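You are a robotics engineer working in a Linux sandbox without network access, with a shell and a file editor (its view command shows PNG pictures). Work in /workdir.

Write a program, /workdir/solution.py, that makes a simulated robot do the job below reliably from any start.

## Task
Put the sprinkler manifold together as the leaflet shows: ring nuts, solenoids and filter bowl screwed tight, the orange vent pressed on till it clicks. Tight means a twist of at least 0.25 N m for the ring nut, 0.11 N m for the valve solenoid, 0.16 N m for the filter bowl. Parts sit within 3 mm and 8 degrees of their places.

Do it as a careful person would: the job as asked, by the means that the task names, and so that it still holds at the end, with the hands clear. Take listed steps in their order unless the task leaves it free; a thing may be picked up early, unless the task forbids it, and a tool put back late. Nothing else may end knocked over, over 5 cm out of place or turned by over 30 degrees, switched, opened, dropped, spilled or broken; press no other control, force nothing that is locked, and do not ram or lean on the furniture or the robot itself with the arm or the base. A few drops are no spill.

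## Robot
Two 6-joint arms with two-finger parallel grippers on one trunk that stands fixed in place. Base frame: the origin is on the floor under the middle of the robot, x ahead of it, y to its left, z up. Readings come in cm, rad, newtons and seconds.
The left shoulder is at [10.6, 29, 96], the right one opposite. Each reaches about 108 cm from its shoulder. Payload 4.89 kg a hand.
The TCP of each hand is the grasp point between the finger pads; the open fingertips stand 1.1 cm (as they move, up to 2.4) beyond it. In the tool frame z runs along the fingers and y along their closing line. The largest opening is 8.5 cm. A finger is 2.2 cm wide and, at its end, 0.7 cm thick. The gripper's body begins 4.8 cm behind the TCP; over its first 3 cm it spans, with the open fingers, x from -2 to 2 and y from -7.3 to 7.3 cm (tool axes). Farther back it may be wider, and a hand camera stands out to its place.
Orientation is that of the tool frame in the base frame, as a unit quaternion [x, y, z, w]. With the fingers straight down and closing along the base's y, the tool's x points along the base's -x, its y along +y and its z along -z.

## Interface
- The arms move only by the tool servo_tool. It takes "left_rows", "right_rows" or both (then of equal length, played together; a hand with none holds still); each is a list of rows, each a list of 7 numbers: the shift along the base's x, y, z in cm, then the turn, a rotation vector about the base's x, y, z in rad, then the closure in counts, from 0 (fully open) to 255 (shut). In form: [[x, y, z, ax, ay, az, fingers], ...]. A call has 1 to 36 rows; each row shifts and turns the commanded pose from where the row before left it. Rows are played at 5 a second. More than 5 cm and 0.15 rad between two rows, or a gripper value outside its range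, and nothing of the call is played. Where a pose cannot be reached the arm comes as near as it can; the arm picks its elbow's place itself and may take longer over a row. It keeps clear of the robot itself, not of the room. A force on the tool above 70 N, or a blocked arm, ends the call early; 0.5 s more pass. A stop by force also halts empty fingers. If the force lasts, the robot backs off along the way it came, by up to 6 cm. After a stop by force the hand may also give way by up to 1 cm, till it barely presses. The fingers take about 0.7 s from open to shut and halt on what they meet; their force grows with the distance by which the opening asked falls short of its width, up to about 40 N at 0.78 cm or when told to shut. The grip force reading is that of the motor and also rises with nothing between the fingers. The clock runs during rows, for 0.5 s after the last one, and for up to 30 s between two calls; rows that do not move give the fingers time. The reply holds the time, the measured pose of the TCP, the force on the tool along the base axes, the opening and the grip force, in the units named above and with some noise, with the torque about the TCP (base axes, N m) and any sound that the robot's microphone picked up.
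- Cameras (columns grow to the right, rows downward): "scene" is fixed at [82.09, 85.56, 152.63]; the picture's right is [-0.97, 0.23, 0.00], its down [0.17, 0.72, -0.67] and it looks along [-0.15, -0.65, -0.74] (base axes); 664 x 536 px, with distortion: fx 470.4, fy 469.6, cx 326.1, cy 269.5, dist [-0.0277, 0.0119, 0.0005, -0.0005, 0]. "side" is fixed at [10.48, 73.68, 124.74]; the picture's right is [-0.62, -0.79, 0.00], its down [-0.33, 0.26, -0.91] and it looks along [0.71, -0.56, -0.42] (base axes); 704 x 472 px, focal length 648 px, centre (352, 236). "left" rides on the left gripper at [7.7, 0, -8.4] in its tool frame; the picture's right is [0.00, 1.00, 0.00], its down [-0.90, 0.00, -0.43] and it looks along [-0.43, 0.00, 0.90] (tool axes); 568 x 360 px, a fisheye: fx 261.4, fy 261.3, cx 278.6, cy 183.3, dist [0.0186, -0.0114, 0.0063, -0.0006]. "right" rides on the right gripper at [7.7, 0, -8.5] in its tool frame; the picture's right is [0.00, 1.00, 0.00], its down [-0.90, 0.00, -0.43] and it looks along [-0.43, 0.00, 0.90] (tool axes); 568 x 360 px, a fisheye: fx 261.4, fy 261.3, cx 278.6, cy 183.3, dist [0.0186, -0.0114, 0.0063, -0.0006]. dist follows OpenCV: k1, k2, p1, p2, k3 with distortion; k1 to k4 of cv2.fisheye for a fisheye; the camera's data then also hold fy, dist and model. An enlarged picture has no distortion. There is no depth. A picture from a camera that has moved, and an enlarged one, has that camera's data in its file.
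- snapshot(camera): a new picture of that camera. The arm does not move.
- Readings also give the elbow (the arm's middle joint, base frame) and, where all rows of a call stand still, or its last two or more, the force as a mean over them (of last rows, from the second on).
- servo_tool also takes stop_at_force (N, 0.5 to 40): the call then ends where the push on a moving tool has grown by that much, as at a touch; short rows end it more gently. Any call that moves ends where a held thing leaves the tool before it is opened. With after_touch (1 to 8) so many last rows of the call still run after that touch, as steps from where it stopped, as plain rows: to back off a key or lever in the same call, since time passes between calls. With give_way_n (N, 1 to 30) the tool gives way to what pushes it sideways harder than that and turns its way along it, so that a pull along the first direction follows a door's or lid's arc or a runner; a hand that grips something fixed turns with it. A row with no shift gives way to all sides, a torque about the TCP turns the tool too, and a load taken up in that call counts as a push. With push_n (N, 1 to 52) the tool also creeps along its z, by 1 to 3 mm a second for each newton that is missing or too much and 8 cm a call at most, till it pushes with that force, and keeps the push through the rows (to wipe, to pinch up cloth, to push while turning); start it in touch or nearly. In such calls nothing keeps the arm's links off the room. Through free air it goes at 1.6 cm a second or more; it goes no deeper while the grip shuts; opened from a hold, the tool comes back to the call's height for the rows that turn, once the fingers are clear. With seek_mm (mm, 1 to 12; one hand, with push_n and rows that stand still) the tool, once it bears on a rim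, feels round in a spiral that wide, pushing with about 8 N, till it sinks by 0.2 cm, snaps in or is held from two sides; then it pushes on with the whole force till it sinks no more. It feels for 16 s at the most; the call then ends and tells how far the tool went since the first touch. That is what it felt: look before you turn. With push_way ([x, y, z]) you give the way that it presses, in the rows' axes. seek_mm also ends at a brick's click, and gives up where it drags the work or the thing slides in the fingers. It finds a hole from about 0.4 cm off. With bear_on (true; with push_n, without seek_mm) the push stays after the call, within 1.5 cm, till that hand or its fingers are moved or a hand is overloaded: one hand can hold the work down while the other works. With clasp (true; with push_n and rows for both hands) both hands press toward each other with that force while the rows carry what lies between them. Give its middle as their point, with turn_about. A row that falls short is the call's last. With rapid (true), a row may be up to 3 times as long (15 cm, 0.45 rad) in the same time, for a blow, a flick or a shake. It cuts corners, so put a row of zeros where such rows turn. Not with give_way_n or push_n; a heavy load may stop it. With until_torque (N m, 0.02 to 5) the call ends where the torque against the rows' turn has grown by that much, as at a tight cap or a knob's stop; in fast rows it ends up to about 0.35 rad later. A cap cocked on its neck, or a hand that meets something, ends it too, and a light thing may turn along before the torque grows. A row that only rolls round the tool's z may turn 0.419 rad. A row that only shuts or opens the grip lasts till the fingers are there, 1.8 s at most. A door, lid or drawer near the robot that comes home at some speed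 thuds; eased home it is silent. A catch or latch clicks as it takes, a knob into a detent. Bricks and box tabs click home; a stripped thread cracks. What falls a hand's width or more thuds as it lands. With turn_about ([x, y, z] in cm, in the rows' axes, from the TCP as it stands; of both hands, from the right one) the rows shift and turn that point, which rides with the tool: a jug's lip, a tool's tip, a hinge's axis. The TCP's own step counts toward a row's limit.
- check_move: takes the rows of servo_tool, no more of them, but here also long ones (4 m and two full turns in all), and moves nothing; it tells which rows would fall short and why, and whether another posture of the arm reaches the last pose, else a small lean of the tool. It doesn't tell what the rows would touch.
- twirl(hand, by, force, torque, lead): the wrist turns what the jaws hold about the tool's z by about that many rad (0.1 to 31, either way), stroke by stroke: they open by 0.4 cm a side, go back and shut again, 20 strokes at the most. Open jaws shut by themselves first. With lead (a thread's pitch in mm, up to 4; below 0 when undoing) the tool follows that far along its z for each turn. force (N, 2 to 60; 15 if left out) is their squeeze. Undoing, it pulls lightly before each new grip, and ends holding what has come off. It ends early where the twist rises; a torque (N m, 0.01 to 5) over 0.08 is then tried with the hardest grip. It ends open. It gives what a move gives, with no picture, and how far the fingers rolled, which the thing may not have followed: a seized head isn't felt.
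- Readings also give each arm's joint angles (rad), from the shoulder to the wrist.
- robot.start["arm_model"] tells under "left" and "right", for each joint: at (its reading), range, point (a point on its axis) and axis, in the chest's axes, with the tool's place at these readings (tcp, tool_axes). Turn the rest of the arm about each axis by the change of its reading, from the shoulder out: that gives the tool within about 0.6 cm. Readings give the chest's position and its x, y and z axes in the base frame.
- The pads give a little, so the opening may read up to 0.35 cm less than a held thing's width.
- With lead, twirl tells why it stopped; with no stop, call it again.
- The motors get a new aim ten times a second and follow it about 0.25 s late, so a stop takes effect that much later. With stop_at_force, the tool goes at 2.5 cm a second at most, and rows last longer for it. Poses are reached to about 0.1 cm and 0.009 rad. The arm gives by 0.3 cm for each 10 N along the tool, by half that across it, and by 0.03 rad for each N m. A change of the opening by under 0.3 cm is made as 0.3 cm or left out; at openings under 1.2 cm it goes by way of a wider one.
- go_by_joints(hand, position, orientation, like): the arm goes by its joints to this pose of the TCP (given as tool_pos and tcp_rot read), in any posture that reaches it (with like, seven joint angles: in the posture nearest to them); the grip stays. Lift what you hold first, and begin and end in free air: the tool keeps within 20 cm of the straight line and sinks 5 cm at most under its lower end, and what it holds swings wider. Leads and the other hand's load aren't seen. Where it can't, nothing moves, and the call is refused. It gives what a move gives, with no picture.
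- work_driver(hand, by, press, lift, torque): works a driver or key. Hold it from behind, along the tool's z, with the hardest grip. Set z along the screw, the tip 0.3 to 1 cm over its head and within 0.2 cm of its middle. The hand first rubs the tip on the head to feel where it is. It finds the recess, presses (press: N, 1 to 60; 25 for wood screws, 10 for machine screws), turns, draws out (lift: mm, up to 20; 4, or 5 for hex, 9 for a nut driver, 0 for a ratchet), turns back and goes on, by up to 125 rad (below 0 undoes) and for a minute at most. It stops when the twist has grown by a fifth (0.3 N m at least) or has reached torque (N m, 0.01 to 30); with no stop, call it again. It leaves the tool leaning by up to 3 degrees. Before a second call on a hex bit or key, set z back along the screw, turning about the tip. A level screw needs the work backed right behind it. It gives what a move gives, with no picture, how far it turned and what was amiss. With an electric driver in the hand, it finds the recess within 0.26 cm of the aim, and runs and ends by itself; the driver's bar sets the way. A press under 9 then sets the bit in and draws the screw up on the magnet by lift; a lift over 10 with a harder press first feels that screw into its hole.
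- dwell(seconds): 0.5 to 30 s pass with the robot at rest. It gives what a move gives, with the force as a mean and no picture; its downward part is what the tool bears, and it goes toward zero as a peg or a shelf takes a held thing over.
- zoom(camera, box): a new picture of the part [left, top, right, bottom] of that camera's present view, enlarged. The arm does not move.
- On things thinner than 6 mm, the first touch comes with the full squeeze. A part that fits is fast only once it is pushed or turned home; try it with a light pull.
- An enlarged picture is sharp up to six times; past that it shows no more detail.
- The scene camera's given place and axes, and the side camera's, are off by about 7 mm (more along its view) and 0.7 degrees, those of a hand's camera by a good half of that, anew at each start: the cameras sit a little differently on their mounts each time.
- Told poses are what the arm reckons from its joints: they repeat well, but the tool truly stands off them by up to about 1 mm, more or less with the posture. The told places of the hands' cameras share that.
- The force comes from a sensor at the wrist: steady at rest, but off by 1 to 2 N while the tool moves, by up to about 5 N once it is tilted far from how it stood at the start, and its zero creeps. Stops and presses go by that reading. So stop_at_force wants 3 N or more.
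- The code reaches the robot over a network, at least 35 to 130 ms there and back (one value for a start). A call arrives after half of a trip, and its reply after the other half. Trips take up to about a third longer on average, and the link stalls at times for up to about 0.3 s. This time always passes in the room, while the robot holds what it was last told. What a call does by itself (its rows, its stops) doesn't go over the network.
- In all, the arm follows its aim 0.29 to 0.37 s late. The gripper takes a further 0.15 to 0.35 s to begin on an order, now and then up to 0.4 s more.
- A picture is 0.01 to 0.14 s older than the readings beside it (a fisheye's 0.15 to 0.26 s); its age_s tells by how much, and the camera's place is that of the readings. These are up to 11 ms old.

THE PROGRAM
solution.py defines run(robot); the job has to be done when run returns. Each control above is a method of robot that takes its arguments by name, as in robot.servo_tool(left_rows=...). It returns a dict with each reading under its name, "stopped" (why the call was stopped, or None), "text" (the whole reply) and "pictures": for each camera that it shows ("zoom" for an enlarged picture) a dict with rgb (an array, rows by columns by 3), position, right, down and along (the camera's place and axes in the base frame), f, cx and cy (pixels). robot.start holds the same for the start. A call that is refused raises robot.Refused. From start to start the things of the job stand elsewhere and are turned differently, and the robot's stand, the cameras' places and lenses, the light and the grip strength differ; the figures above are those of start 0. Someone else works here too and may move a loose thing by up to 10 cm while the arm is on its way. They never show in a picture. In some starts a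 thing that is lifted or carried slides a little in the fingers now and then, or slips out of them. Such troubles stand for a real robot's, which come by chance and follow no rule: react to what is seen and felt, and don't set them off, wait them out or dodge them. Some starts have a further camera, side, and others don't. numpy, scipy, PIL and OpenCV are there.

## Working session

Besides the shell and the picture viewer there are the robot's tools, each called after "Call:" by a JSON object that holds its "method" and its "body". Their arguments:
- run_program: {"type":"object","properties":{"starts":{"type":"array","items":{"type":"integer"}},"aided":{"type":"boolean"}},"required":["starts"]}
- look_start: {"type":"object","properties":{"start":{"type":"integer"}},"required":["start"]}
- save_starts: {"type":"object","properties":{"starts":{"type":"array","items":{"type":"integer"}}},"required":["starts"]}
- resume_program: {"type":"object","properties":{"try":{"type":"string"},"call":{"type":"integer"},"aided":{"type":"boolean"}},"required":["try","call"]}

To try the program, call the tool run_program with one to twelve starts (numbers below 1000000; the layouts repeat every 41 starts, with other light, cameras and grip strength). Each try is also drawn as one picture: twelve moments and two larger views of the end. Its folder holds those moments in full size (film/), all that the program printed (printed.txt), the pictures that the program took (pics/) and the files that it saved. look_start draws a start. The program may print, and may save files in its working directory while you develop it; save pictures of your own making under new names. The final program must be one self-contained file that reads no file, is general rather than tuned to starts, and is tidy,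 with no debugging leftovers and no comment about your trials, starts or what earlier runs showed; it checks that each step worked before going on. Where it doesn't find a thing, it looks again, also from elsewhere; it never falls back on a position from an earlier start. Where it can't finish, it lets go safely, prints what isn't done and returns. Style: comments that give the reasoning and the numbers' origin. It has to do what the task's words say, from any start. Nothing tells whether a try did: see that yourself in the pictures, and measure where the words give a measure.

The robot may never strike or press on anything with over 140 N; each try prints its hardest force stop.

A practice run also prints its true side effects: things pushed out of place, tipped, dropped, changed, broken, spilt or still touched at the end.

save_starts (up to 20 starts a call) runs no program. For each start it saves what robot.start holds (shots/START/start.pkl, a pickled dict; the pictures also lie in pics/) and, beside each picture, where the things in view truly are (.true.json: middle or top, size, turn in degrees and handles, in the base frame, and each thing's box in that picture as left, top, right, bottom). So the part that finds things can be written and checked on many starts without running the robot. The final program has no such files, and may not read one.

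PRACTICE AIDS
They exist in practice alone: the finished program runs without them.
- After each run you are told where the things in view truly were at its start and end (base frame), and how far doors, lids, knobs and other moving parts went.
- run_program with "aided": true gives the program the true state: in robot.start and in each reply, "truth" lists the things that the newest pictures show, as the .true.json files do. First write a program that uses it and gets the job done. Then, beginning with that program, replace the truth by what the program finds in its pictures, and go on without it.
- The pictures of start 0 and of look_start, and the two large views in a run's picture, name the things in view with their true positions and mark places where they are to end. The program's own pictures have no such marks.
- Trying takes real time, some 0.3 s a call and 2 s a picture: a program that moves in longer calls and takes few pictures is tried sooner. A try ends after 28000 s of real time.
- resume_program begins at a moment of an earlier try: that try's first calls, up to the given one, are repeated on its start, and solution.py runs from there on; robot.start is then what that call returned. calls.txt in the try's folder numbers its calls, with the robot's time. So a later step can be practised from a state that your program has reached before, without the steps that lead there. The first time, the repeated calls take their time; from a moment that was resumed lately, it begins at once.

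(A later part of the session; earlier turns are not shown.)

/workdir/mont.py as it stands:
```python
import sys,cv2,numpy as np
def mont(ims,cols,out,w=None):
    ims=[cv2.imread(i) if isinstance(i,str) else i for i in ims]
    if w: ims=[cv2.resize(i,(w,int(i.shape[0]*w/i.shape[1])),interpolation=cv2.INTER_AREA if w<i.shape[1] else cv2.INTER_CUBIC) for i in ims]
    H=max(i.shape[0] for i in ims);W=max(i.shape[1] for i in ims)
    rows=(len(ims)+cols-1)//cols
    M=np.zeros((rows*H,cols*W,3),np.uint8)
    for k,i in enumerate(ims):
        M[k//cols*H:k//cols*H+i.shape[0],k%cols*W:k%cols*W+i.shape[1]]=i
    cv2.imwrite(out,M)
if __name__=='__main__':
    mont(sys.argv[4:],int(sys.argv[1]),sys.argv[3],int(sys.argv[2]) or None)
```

```bash
cd /workdir && cat dev/h_log.py dev/ev.py dev/lib.py dev/t_fing.py dev/ds.py; ls runs | tail -20
```

```text
# ======== development harness: logs only
import sys,pickle,time,traceback,copy
np.set_printoptions(precision=2,suppress=True,linewidth=250)
class H: truth=[]; calls=0; zooms=0; t=0; events=[]; last={}; job=None; log=None
SHORT={'diaphragm':'valve diaphragm','spring':'bonnet spring','bonnet':'valve bonnet','solenoid':'valve solenoid'}
def say(*a): print(f'{H.t:6.0f} c{H.calls}',*a,file=H.log)
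def terr(p):
    T=[t for t in H.truth if t['name']==SHORT.get(p.kind.name,p.kind.name)]
    if not T: return None
    t=min(T,key=lambda t:np.linalg.norm(p.middle-t['centre'])); return (p.middle-t['centre']).round(2),t.get('tilt')
def tilt(p): return round(float(np.degrees(angle_between(p.axis,UP))))
def pk(p): return p and (p.kind.name,np.array(p.middle),np.array(p.axis))
def vk(v): return dict(n=v.n,f=v.focal,cx=v.centre[0]+.5,cy=v.centre[1]+.5,position=v.told_at,along=v.told_axes[:,2],right=v.told_axes[:,0],gap=v.gap,side=v.side)
def state():
    B=H.job.bench; return dict(origin=B.origin,yaw=B.yaw,fitted=[(k.name,s) for k,s in B.fitted],loose=[pk(p) for p in B.loose],truth=H.truth,call=H.calls)
class Proxy:
    def __init__(s,r): s.r=r; s.start=r.start; s.Refused=r.Refused
    def __getattr__(s,name):
        def f(**k):
            H.calls+=1; r=getattr(s.r,name)(**k); H.t=r.get('time',H.t)
            if name=='zoom': H.zooms+=1; H.truth=r.get('truth',[])
            else:
                side='left' if 'left_rows' in k or k.get('hand')=='left' else 'right'
                notes=[l for l in r['text'].split('\n') if any(w in l for w in('heard','rolled','went since','strokes'))]
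                if r['stopped'] or notes or 'push_n' in k:
                    say('  ~',name[:5],{a:b for a,b in k.items() if 'rows' not in a and a not in('hand','push_way')},str(r['stopped']).split('hand): ')[-1][:60],notes,np.array(r[side+'_tool_pos']),'F',np.array(r[side+'_ft_force']),'Mz',r[side+'_moment'][2],'gap',r[side+'_finger_gap'])
            return r
        return f
def wrap(owner,name):
    def deco(f):
        old=owner[name] if isinstance(owner,dict) else getattr(owner,name); new=lambda *a,**k:f(old,*a,**k)
        owner.__setitem__(name,new) if isinstance(owner,dict) else setattr(owner,name,new)
    return deco
@wrap(Arm,'zoom')
def _(old,s,box): v=old(s,box); v.n=H.zooms-1; v.side=s.side; H.last.setdefault('views',[]).append(v); H.last['views']=H.last['views'][-8:]; return v
@wrap(globals(),'best_pose')
def _(old,*a,**k): r=old(*a,**k); H.last['pose']=r; return r
@wrap(globals(),'fit_part')
def _(old,*a,**k): r=old(*a,**k); H.last.setdefault('fits',[]).append(r); H.last['fits']=H.last['fits'][-6:]; return r
@wrap(Bench,'fit_manifold')
def _(old,s,views,*a):
    st=state(); r=old(s,views,*a); say(f'  man q{r[2]:.2f} d',r[0]-s.origin,f'{np.degrees(r[1]-s.yaw):.2f}')
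    H.events.append(dict(e='man',views=[vk(v) for v in views],covers=[(c.outline,c.at,c.axes[:,2]) for c in a[2]],r=r,**st)); return r
@wrap(Job,'calibrate')
def _(old,s,arm): r=old(s,arm); say('cal',arm.side,r,arm.camera.error*[10,10,10,1e3,1e3,1e3]); return r
@wrap(Bench,'find_parts')
def _(old,s,views,*a,**k):
    st=state(); old(s,views,*a,**k); say('parts',*[f'{p.kind.name.split()[-1][:3]}({p.middle[0]:.0f},{p.middle[1]:.0f})' for p in s.loose])
    H.events.append(dict(e='parts',views=[vk(v) for v in views],**st))
@wrap(Job,'examine')
def _(old,s,guess,arm):
    st=state(); r=old(s,guess,arm); p,e,c=H.last['pose']; views=H.last['views'][-3:]
    seat=min((p.middle-s.bench.seated(p.kind,x,p.kind.home).middle for x in p.kind.seats),key=np.linalg.norm)
    say('examine',guess.kind.name,arm.side,'OK' if r else 'NONE',p.middle,f'tilt {tilt(p)} e{e:.2f} c{c:.2f} err',terr(p),f'seat {seat}' if np.linalg.norm(seat)<4 else '',f'pic{views[0].n}')
    H.events.append(dict(e='examine',views=[vk(v) for v in views],guess=pk(guess),r=(pk(p),e,c),after=state(),**st)); return r
@wrap(Job,'pick_up')
def _(old,s,part,g):
    say('pick',g.arm.side,'SEAT' if g.for_seat else 'stage',f'hand tilt {np.degrees(angle_between(g.axes[:,2],-UP)):.0f} held',g.held.middle,f'lean {np.degrees(np.arctan2(g.held.axis[0],-g.held.axis[2])):.0f} w{g.width}'); return old(s,part,g)
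@wrap(Job,'reach')
def _(old,s,arm,at,axes,width,part=None):
    H.last['fits']=[]
    try: return old(s,arm,at,axes,width,part)
    finally:
        if part and H.last['fits']:
            p,e=H.last['fits'][-1]; v=H.last['views'][-1]; say(f'  pre e{e:.2f} c{colour_quality(p,[v]):.2f} d',p.middle-part.middle,'err',terr(part),f'gap {arm.gap} pic{v.n}')
            H.events.append(dict(e='pre',views=[vk(v)],guess=pk(part),**state()))
@wrap(Job,'measure_load')
def _(old,s,arm):
    before=arm.load; st=state(); v=old(s,arm); p=arm.load.carried(arm.at,arm.axes); e=[e for q,e in H.last['fits'] if np.allclose(q.middle,p.middle)]
    say(f'  load {"e%.2f"%e[0] if e else "KEPT"} c{colour_quality(p,[v]):.2f} d',arm.load.middle-before.middle,f'turned {np.degrees(angle_between(arm.load.axis,before.axis)):.1f} err',terr(p),f'pic{v.n}')
    H.events.append(dict(e='load',views=[vk(v)],before=pk(before),r=pk(arm.load),at=arm.at,axes=arm.axes,**{**st,'truth':H.truth})); return v
@wrap(Arm,'lower')
def _(old,s,d):
    old(s,d); p=s.load.carried(s.at,s.axes); say('  lowered',p.middle,f'low {p.skin[:,2].min()-s.bench.level:.2f} rest {p.kind.rest} tilt {tilt(p)}')
for n in ('screw','press','set_down','search'):
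    wrap(Job,n)(lambda old,*a,n=n:(say(n),old(*a))[1])
@wrap(Job,'fit')
def _(old,s,kind):
    H.events.append(dict(e='fit',kind=kind.name,**state())); say('=====',kind.name); r=old(s,kind); dump(); return r
@wrap(Setback,'__init__')
def _(old,s,*a): say('!!!!! SETBACK',*a); old(s,*a)
@wrap(Job,'__init__')
def _(old,s,r): H.job=s; old(s,r)
def dump():
    B=H.job.bench; pickle.dump(dict(events=H.events,cams={a.side:(a.camera.error,a.camera.wood) for a in H.job.arms},bench={k:getattr(B,k) for k in('level','fixed','boards','bare','open','leaflet')}),open('log.pkl','wb'))
plain_run=run
def run(robot):
    H.log=open('log.txt','w',buffering=1); out=sys.stdout; sys.stdout=H.log
    try: plain_run(Proxy(robot))
    except Exception: traceback.print_exc(file=H.log); print('CRASH',file=out)
    dump(); say('end; cpu',round(time.process_time()),'fitted',len(H.job.bench.fitted)); print('fitted',len(H.job.bench.fitted),file=out)
from lib import *
from PIL import Image
from multiprocessing import Pool
import os
K={k.name:k for k in LEAFLET_ORDER}
def P(t): return t and Part(K[t[0]],np.array(t[1]),np.array(t[2]))
class Run:
    def __init__(s,run,start):
        s.dir=f'/workdir/runs/{run:03d}_start{start}'; s.start=start; d=pickle.load(open(s.dir+'/log.pkl','rb')); s.events=d['events']; s.d=d; s.cams={}
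        s.files=sorted(glob.glob(s.dir+'/pics/*_zoom.png'),key=lambda f:int(os.path.basename(f).split('_')[0]))
        for k,(e,w) in d['cams'].items(): s.cams[k]=c=d['camobj'][k] if 'camobj' in d else camera_of(start,k); c.error,c.wood=e,w
    def view(s,v): return View({**v,'rgb':np.array(Image.open(s.files[v['n']]).convert('RGB'))},s.cams[v['side']],v['gap'])
    def views(s,e): return [s.view(v) for v in e['views']]
    def of(s,name): return [e for e in s.events if e['e']==name]
    def at(s,n): return [e for e in s.events if any(v['n']==n for v in e.get('views',[]))]
    def bench(s,e):
        B=Bench(); B.__dict__.update(s.d['bench']); B.origin,B.yaw=e['origin'],e['yaw']; B.fitted=[(K[n],x) for n,x in e['fitted']]; B.loose=[P(p) for p in e['loose']]; B.update(); return B
def true_of(e,p):
    T=[t for t in e['truth'] if NAME.get(t['name']) is p.kind]
    return min(T,key=lambda t:np.linalg.norm(p.middle-t['centre'])) if T else None
def label(im,text): cv2.putText(im,text,(6,26),0,0.9,(0,255,255),2); return im
import glob,sys,pickle,time
sys.path.insert(0,'/workdir')
from mont import mont
exec(''.join(open(f).read() for f in sorted(glob.glob('/workdir/src/[a-z]_*.py'))))
np.set_printoptions(precision=2,suppress=True,linewidth=200)
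NAME={'valve diaphragm':DIAPHRAGM,'bonnet spring':SPRING,'valve bonnet':BONNET,'ring nut':NUT,'valve solenoid':SOLENOID,'filter screen':SCREEN,'filter bowl':BOWL,'air vent':VENT}
def draw(view,things,gamma=0.7):
    im=(255*(view.rgb[...,::-1]/255.)**gamma).astype(np.uint8).copy()
    im[~view.clear]=im[~view.clear]//2+np.uint8([60,0,0])
    for t in things:
        sol,o,F=([t.kind.solid],t.middle,frame(t.axis)) if isinstance(t,Part) else t
        eye=(view.place()[0]-o)@F; P=np.vstack([s.edges(eye,0.15)[0] for s in sol])
        rays=P[:,None]+unit(eye-P)[:,None]*SIGHT_STEPS[:,None]
        P=P[np.all([s.distance(rays).min(1)>-0.045 for s in sol],0)]
        for u in view.project(P@F.T+o).clip(-1e4,1e4): cv2.circle(im,tuple(np.round(u*16).astype(int)),12,(255,0,255),-1,cv2.LINE_AA,4)
    return im
def camera_of(start,side):
    st=pickle.load(open(f'/workdir/shots/{start}/start.pkl','rb')); return Camera(st['pictures'][side],np.array(st[side+'_tool_pos']),Rotation.from_quat(st[side+'_tcp_rot']).as_matrix())
CAMERA_AT=np.array([7.7,0,-8.45]); CAMERA_AXES=turn([0,-.445,0])@spin(np.pi/2)
from ds import *
class Wire:
    def __init__(self,lines):
        self.lines=np.array(lines,float)
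    def edges(self,eye,step):
        pts=[np.linspace(a,b,int(np.linalg.norm(b-a)/step)+2) for a,b in self.lines]
        return np.vstack(pts),np.vstack([np.tile(unit(p[-1]-p[0]),(len(p),1)) for p in pts])
    def distance(self,points): return np.ones(points.shape[:-1])
def lines(D):
    y,z=4.26,1.1
    L=[((1.1,y+.15,z+D[0]),(1.1,y+.6,z+D[0])),((1.1,y+.7+D[1],z-.4),(1.1,y+.7+D[1],z-3.5)),((1.1,y+.2+D[2],z-.4),(1.1,y+.2+D[2],z-3.5)),
       ((1.1,y+.3,z-3.75+D[3]),(1.1,y+.65,z-3.75+D[3])),((.6,y+D[4],z),(-.6,y+D[4],z)),((-1.1,y+D[5],z-.6),(-1.1,y+D[5],z-3.3))]
    return np.array(L)
def wire(D): L=lines(D); return Wire(np.r_[L,L*[1,-1,1]])
def one(a):
    s,D=a; d=load(s); out=[]
    for side in('left','right'):
        vs=views(d,side,d['survey'][side])
        for v in vs: v.clear[:]=np.pad(np.ones((562,562),bool),3)
        e0=d['cams'][side].error; pose=lambda x,v:(v.tool_at,v.tool_axes,x)
        R=[fit_edges([wire(D)],pose,np.r_[e0[:3]+o,0,0,0],[.4,.4,.4,.007,.007,.007],vs,(.3,.2,.12,.08,.06),0.1) for o in [(0,0,0),(.2,0,0),(-.2,0,0),(0,.2,0),(0,-.2,0)]]
        x,q=max(R,key=lambda r:r[1]); res=[]
        for i,l in enumerate(lines(D)):
            n=np.array([[0,0,1],[0,1,0],[0,1,0],[0,0,1],[0,1,0],[0,1,0]][i]); o=[]
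            for sg in(1,-1):
                p=np.linspace(*l,12)*[1,sg,1]
                for v in vs:
                    pr=lambda p:v.project(carried(p,v.tool_at,v.tool_axes),x); u=pr(p); t=unit(u[-1]-u[0]); N=np.tile([t[1],-t[0]],(12,1)); k=dot(pr(p+.01*n*[1,sg,1])-u,N)/.01
                    o+=list(v.nearest_edges(u,N,3)[0]/k)
            res.append(np.median(o))
        v=vs[0]; tip=carried(np.array([[0,0,2.]]),v.tool_at,v.tool_axes)[0]
        loc=lambda e:(tip-v.place(e)[0])@v.place(e)[1]
        out.append((q,res,(loc(x)-loc(e0))@v.camera.axes.T,1e3*(x[3:]-e0[3:]),x,e0))
    return out
if __name__=='__main__':
    D=np.array([-.12,0,0,0,0,0.]); pool=Pool(2)
    for it in range(4):
        R=sum(pool.map(one,[(s,D) for s in STARTS]),[]); res=np.array([r[1] for r in R]); off=np.array([r[2] for r in R]); rot=np.array([r[3] for r in R])
        print('D',D,'q',np.percentile([r[0] for r in R],[0,10,50]),'res',np.median(res,0),res.std(0),'\n   tip off',np.median(off,0),off.std(0),'rot',np.median(rot,0),rot.std(0)); D=D+np.median(res,0)
    print('finger x mean/sd',np.mean([r[4] for r in R],0)*[1,1,1,1e3,1e3,1e3],np.std([r[4] for r in R],0)*[1,1,1,1e3,1e3,1e3]); print('manif x mean/sd',np.mean([r[5] for r in R],0)*[1,1,1,1e3,1e3,1e3],np.std([r[5] for r in R],0)*[1,1,1,1e3,1e3,1e3])
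from lib import *
import os
from multiprocessing import Pool
STARTS=[0,1,3,4,7,8,11,15,18,22,24,26]
def raw(s): return pickle.load(open(f'/workdir/runs/014_start{s}/log.pkl','rb'))
def calib(s):
    d=raw(s); m=d['truth'][0]; out={}
    for side in('left','right'):
        cam=camera_of(s,side); cam.wood=Bench().commonest_tone([View(p,cam,g) for p,g in d['survey'][side]])
        vs=[View(p,cam,g) for p,g in d['cal'][side]]
        x,q=fit_edges(MANIFOLD_BODY,lambda x,v:(x[:3],spin(x[3]),x[4:]),np.r_[m['centre'][:2],74,np.radians(m['yaw']),np.zeros(6)],[1,1,.5,.1,.4,.4,.4,.007,.007,.007],vs,(1,.7,.5,.3,.2,.12,.1),0.4)
        out[side]=(x,cam.wood,q,len(vs),x[:3]-[*m['centre'][:2],74],np.degrees(x[3])-m['yaw'])
    return out
def load(s):
    d=raw(s); C=pickle.load(open('/workdir/tmp/cal014.pkl','rb'))[s]; cams={}
    for side in C: cams[side]=c=camera_of(s,side); c.error,c.wood=C[side][0][4:],C[side][1]
    d['s']=s; d['cams']=cams; d['man']={k:C[k][0][:4] for k in C}
    return d
def bench(d):
    B=Bench(); x=d['man']['left']; B.origin,B.yaw=x[:3],x[3]; B.level=x[2]; vs=sum([views(d,k,d['survey'][k]) for k in('left','right')],[])
    f=f"/workdir/tmp/leaf{d['s']}.pkl"
    if os.path.exists(f): B.leaflet=pickle.load(open(f,'rb'))
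    else: B.find_leaflet(vs); pickle.dump(B.leaflet,open(f,'wb'))
    [B.hide_leaflet(v) for v in vs]; B.map_fixtures(vs); B.update(); return B,vs
def views(d,side,packed): return [View(p,d['cams'][side],g) for p,g in packed]
if __name__=='__main__':
    R=dict(zip(STARTS,Pool(2).map(calib,STARTS))); pickle.dump(R,open('/workdir/tmp/cal014.pkl','wb'))
    for s,o in R.items(): print(s,*[f"| {v[4]} {v[5]:.1f} q{v[2]:.2f} n{v[3]} {(v[0][4:]*[10,10,10,1e3,1e3,1e3]).round().astype(int)}" for v in o.values()])
013_start26
013_start4
013_start7
013_start8
014_start0
014_start1
014_start11
014_start15
014_start18
014_start22
014_start24
014_start26
014_start3
014_start4
014_start7
014_start8
015_start0
015_start1
015_start4
015_start8
```

```bash
cd /workdir && cp -r src /workdir/src_bak_1020 && grep -v "^.*  man q" runs/015_start4/log.txt | cut -c1-190 | head -70
```

```text
    52 c28 cal left (array([77.74, 14.17, 73.92]), np.float64(4.9667477219044756)) [ 0.19  1.63 -2.5  -2.23  3.87  4.2 ]
    78 c41 cal right (array([77.82, 14.14, 73.98]), np.float64(4.971883070139585)) [ -1.41  -0.09  -0.28  13.94 -11.4  -10.41]
    78 c41 parts ven(100,-12) bon(74,55) dia(85,34) spr(100,37) dia(98,42) nut(78,-9) nut(71,-25) bon(84,54) scr(78,38) spr(74,44) sol(79,-15) bow(96,-20) sol(85,-5)
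    78 c41 ===== diaphragm
   120 c48 examine diaphragm left OK [85.21 34.38 76.28] tilt 2 e0.74 c0.94 err (array([-0.09,  0.18,  0.08]), 0)  pic19
   120 c48 pick left SEAT hand tilt 2 held [0.   0.   2.09] lean 0 w1.0
   130 c53   pre e0.83 c0.96 d [ 0.01 -0.    0.  ] err (array([-0.09,  0.18,  0.08]), 0) gap 0.85 pic22
   133 c55   load e0.42 c0.19 d [ 0.01 -0.01  0.01] turned 0.6 err (array([-0.08, -0.  ,  0.03]), 1) pic23
   138 c59   load e0.60 c0.50 d [-0.12  0.02  0.23] turned 1.6 err (array([ 0.04,  0.02, -0.2 ]), 1) pic24
   143 c62   ~ servo {'stop_at_force': 4} the force on the tool changed by as much as was asked; the c [] [75.41 13.55 83.08] F [ 0.4 -0.5  0.3] Mz 0.0 gap 0.85
   143 c62   lowered [75.48 13.54 80.75] low 5.83 rest 5.1 tilt 0
   146 c63   ~ servo {'push_n': 6, 'seek_mm': 3} it sank and bears again, or is held from two sides; the comm ['the left tool went since the first touch: [-0.03, 0.03, -0.74]'] [75.43 13.59 
   158 c72 examine diaphragm left OK [75.38 13.64 80.2 ] tilt 1 e0.92 c0.77 err (array([-0.12,  0.14,  0.1 ]), 0) seat [-0.02  0.06  0.12] pic26
   158 c72 ===== diaphragm
   167 c78 examine diaphragm left OK [97.9  41.59 75.03] tilt 2 e0.85 c0.89 err (array([-0.1 ,  0.19,  0.03]), 0)  pic29
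   167 c78 pick left SEAT hand tilt 2 held [0.   0.   2.09] lean 0 w1.0
   178 c83   pre e0.82 c0.92 d [0.03 0.01 0.02] err (array([-0.1 ,  0.19,  0.03]), 0) gap 0.85 pic32
   181 c85   load e0.47 c0.10 d [ 0.01  0.01 -0.  ] turned 0.4 err (array([-0.07,  0.02, -0.03]), 1) pic33
   187 c89   load e0.58 c0.36 d [-0.09  0.04  0.12] turned 2.3 err (array([ 0.08,  0.06, -0.16]), 2) pic34
   191 c92   ~ servo {'stop_at_force': 4} the force on the tool changed by as much as was asked; the c [] [77.73  4.77 83.27] F [ 1.1 -0.3  0.8] Mz -0.01 gap 0.85
   191 c92   lowered [77.72  4.83 81.07] low 6.14 rest 5.1 tilt 0
   195 c93   ~ servo {'push_n': 6, 'seek_mm': 3} it sank and bears again, or is held from two sides; the comm ['the left tool went since the first touch: [0.04, 0.04, -0.71]'] [77.82  4.79 8
   207 c102 examine diaphragm left OK [77.63  4.91 80.18] tilt 1 e0.91 c0.78 err (array([-0.07,  0.11,  0.08]), 0) seat [-0.02  0.05  0.15] pic36
   207 c102 ===== spring
   217 c108 examine spring left OK [100.11  36.66  75.1 ] tilt 1 e0.70 c0.60 err (array([-0.09,  0.16,  0.  ]), 0)  pic39
   217 c108 pick left SEAT hand tilt 16 held [0.68 0.   2.42] lean -15 w1.6
   227 c113   pre e0.81 c0.61 d [ 0.02 -0.01  0.  ] err (array([-0.09,  0.16,  0.  ]), 0) gap 1.6 pic42
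   230 c115   load e0.38 c0.78 d [-0.84 -0.   -1.78] turned 0.4 err (array([0.28, 0.07, 1.86]), 0) pic43
   230 c115 !!!!! SETBACK the part cannot be put on as it is held
spring: the part cannot be put on as it is held
   230 c115 set_down
   230 c115 !!!!! SETBACK no place to set the part down
spring: no place to set the part down
   230 c115 set_down
   230 c115 !!!!! SETBACK no place to set the part down
spring: no place to set the part down
   230 c115 set_down
   230 c115 !!!!! SETBACK no place to set the part down
spring: no place to set the part down
   230 c115 set_down
   230 c115 !!!!! SETBACK no place to set the part down
spring: no place to set the part down
   230 c115 set_down
   230 c115 !!!!! SETBACK no place to set the part down
spring: no place to set the part down
   230 c115 set_down
   230 c115 !!!!! SETBACK no place to set the part down
spring: no place to set the part down
   230 c115 set_down
   230 c115 !!!!! SETBACK no place to set the part down
spring: no place to set the part down
   230 c115 set_down
   230 c115 !!!!! SETBACK no place to set the part down
spring: no place to set the part down
   230 c115 set_down
   230 c115 !!!!! SETBACK no place to set the part down
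spring: no place to set the part down
   230 c115 set_down
   230 c115 !!!!! SETBACK no place to set the part down
spring: no place to set the part down
   230 c115 set_down
   230 c115 !!!!! SETBACK no place to set the part down
spring: no place to set the part down
   230 c115 set_down
   230 c115 !!!!! SETBACK no place to set the part down
spring: no place to set the part down
   230 c115 set_down
   230 c115 !!!!! SETBACK no place to set the part down
spring: no place to set the part down
   230 c115 set_down
```

```bash
cd /workdir && for s in 0 1 4 8; do echo == $s; grep SETBACK runs/015_start$s/log.txt | cut -c1-120 | awk '{$1="";$2="";print}' | sort | uniq -c; done; cat dev/v_load.py dev/mock.py dev/t_mock.py
```

```text
== 0
      2   !!!!! SETBACK no place to set the part down
      1   !!!!! SETBACK the filter bowl turns and does not get tight
      1   !!!!! SETBACK the left arm was stopped: stopped in row 5 (left hand): the force on the tool changed by as mu
      1   !!!!! SETBACK the left arm was stopped: stopped in row 7 (left hand): the force on the tool changed by as mu
      1   !!!!! SETBACK the left arm was stopped: stopped in row 8 (left hand): the force on the tool changed by as mu
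      5   !!!!! SETBACK the part cannot be put on as it is held
      1   !!!!! SETBACK the part has turned in the fingers
      1   !!!!! SETBACK the part slipped out of the fingers
== 1
      1   !!!!! SETBACK no place to set the part down
      1   !!!!! SETBACK the filter bowl turns and does not get tight
      2   !!!!! SETBACK the part cannot be put on as it is held
      1   !!!!! SETBACK the solenoid turns and does not get tight
== 4
     16   !!!!! SETBACK no place to set the part down
      1   !!!!! SETBACK the part cannot be put on as it is held
== 8
      1   !!!!! SETBACK no place to set the part down
      9   !!!!! SETBACK the part cannot be put on as it is held
from ev import *
ims=[]; seen=set()
for s in (0,1):
  R=Run(15,s)
  for e in R.of('load'):
    p=P(e['r']).carried(e['at'],e['axes']); key=(p.kind.name,p.axis[2]<.9 ,abs(e['r'][2][0])>.3)
    if key in seen or len(ims)>=12: continue
    seen.add(key); ims.append(label(draw(R.views(e)[0],[p]),f"{s} {e['views'][0]['n']} {p.kind.name}"))
mont(ims,4,'../tmp/m.png',400)
# kinematic stand-in for the robot: no physics, grey pictures
import pickle,numpy as np
from scipy.spatial.transform import Rotation as Ro
class Refused(Exception): pass
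class Mock:
    Refused=Refused
    def __init__(s,st,G):
        s.start=st; s.G=G; s.r={k:v for k,v in st.items() if k not in('pictures',)}; s.calls=0; s.pics=0
        s.arms={k:G['Arm'](s,k,G['Bench']()) for k in('left','right')}
    def servo_tool(s,**k):
        s.calls+=1
        for side in('left','right'):
            rows=k.get(side+'_rows')
            if not rows: continue
            assert len(rows)<=36
            at=np.array(s.r[side+'_tool_pos']); R=Ro.from_quat(s.r[side+'_tcp_rot'])
            for r in rows:
                assert np.linalg.norm(r[:3])<=5 and np.linalg.norm(r[3:6])<=0.15001,r
                at=at+r[:3]; R=Ro.from_rotvec(r[3:6])*R
                j=s.arms[side].solve(at,R.as_matrix())
                if np.isnan(j[0]): print('   mock: unreachable row',side,at)
                else: s.r[side+'_joint angles']=np.insert(j,2,0)
            s.r[side+'_tool_pos']=at; s.r[side+'_tcp_rot']=R.as_quat(); s.r[side+'_finger_gap']=8.52*(1-rows[-1][6]/255); s.r['time']+=0.2*len(rows)+0.6
        s.r['stopped']=None; s.r['text']=''
        return dict(s.r)
    def zoom(s,camera,box):
        s.pics+=1
        at=np.array(s.r[camera+'_tool_pos']); R=Ro.from_quat(s.r[camera+'_tcp_rot']).as_matrix(); A=R@s.G['CAMERA_AXES']
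        assert box[0]>=0 and box[1]>=0 and box[2]<=568 and box[3]<=360,box
        return {'pictures':{'zoom':dict(rgb=np.full((568,568,3),(180,150,110),np.uint8),f=400,cx=284,cy=284,position=at+R@s.G['CAMERA_AT'],along=A[:,2],right=A[:,0])}}
from lib import *
from mock import Mock
exec(open('h_rec.py').read().replace("sys.stdout=open('log.txt','w',buffering=1); ","").replace("pickle.dump(rec,open('log.pkl','wb'))","").replace("B.find_leaflet(sl+sr); [B.hide_leaflet(v) for v in sl+sr]; B.map_fixtures(sl+sr)","B.fixed[:]=75").replace("print('find',B.find_manifold(sl+sr),B.origin,np.degrees(B.yaw),m['centre'],m['yaw'])","pass"))
for s in (0,7,11):
    st=pickle.load(open(f'../shots/{s}/start.pkl','rb')); st['truth']=pickle.load(open(f'../runs/013_start{s}/log.pkl','rb'))['truth']
    r=Mock(st,globals()); t=time.time(); run(r); print(s,r.calls,r.pics,r.r['time'],time.time()-t)
```

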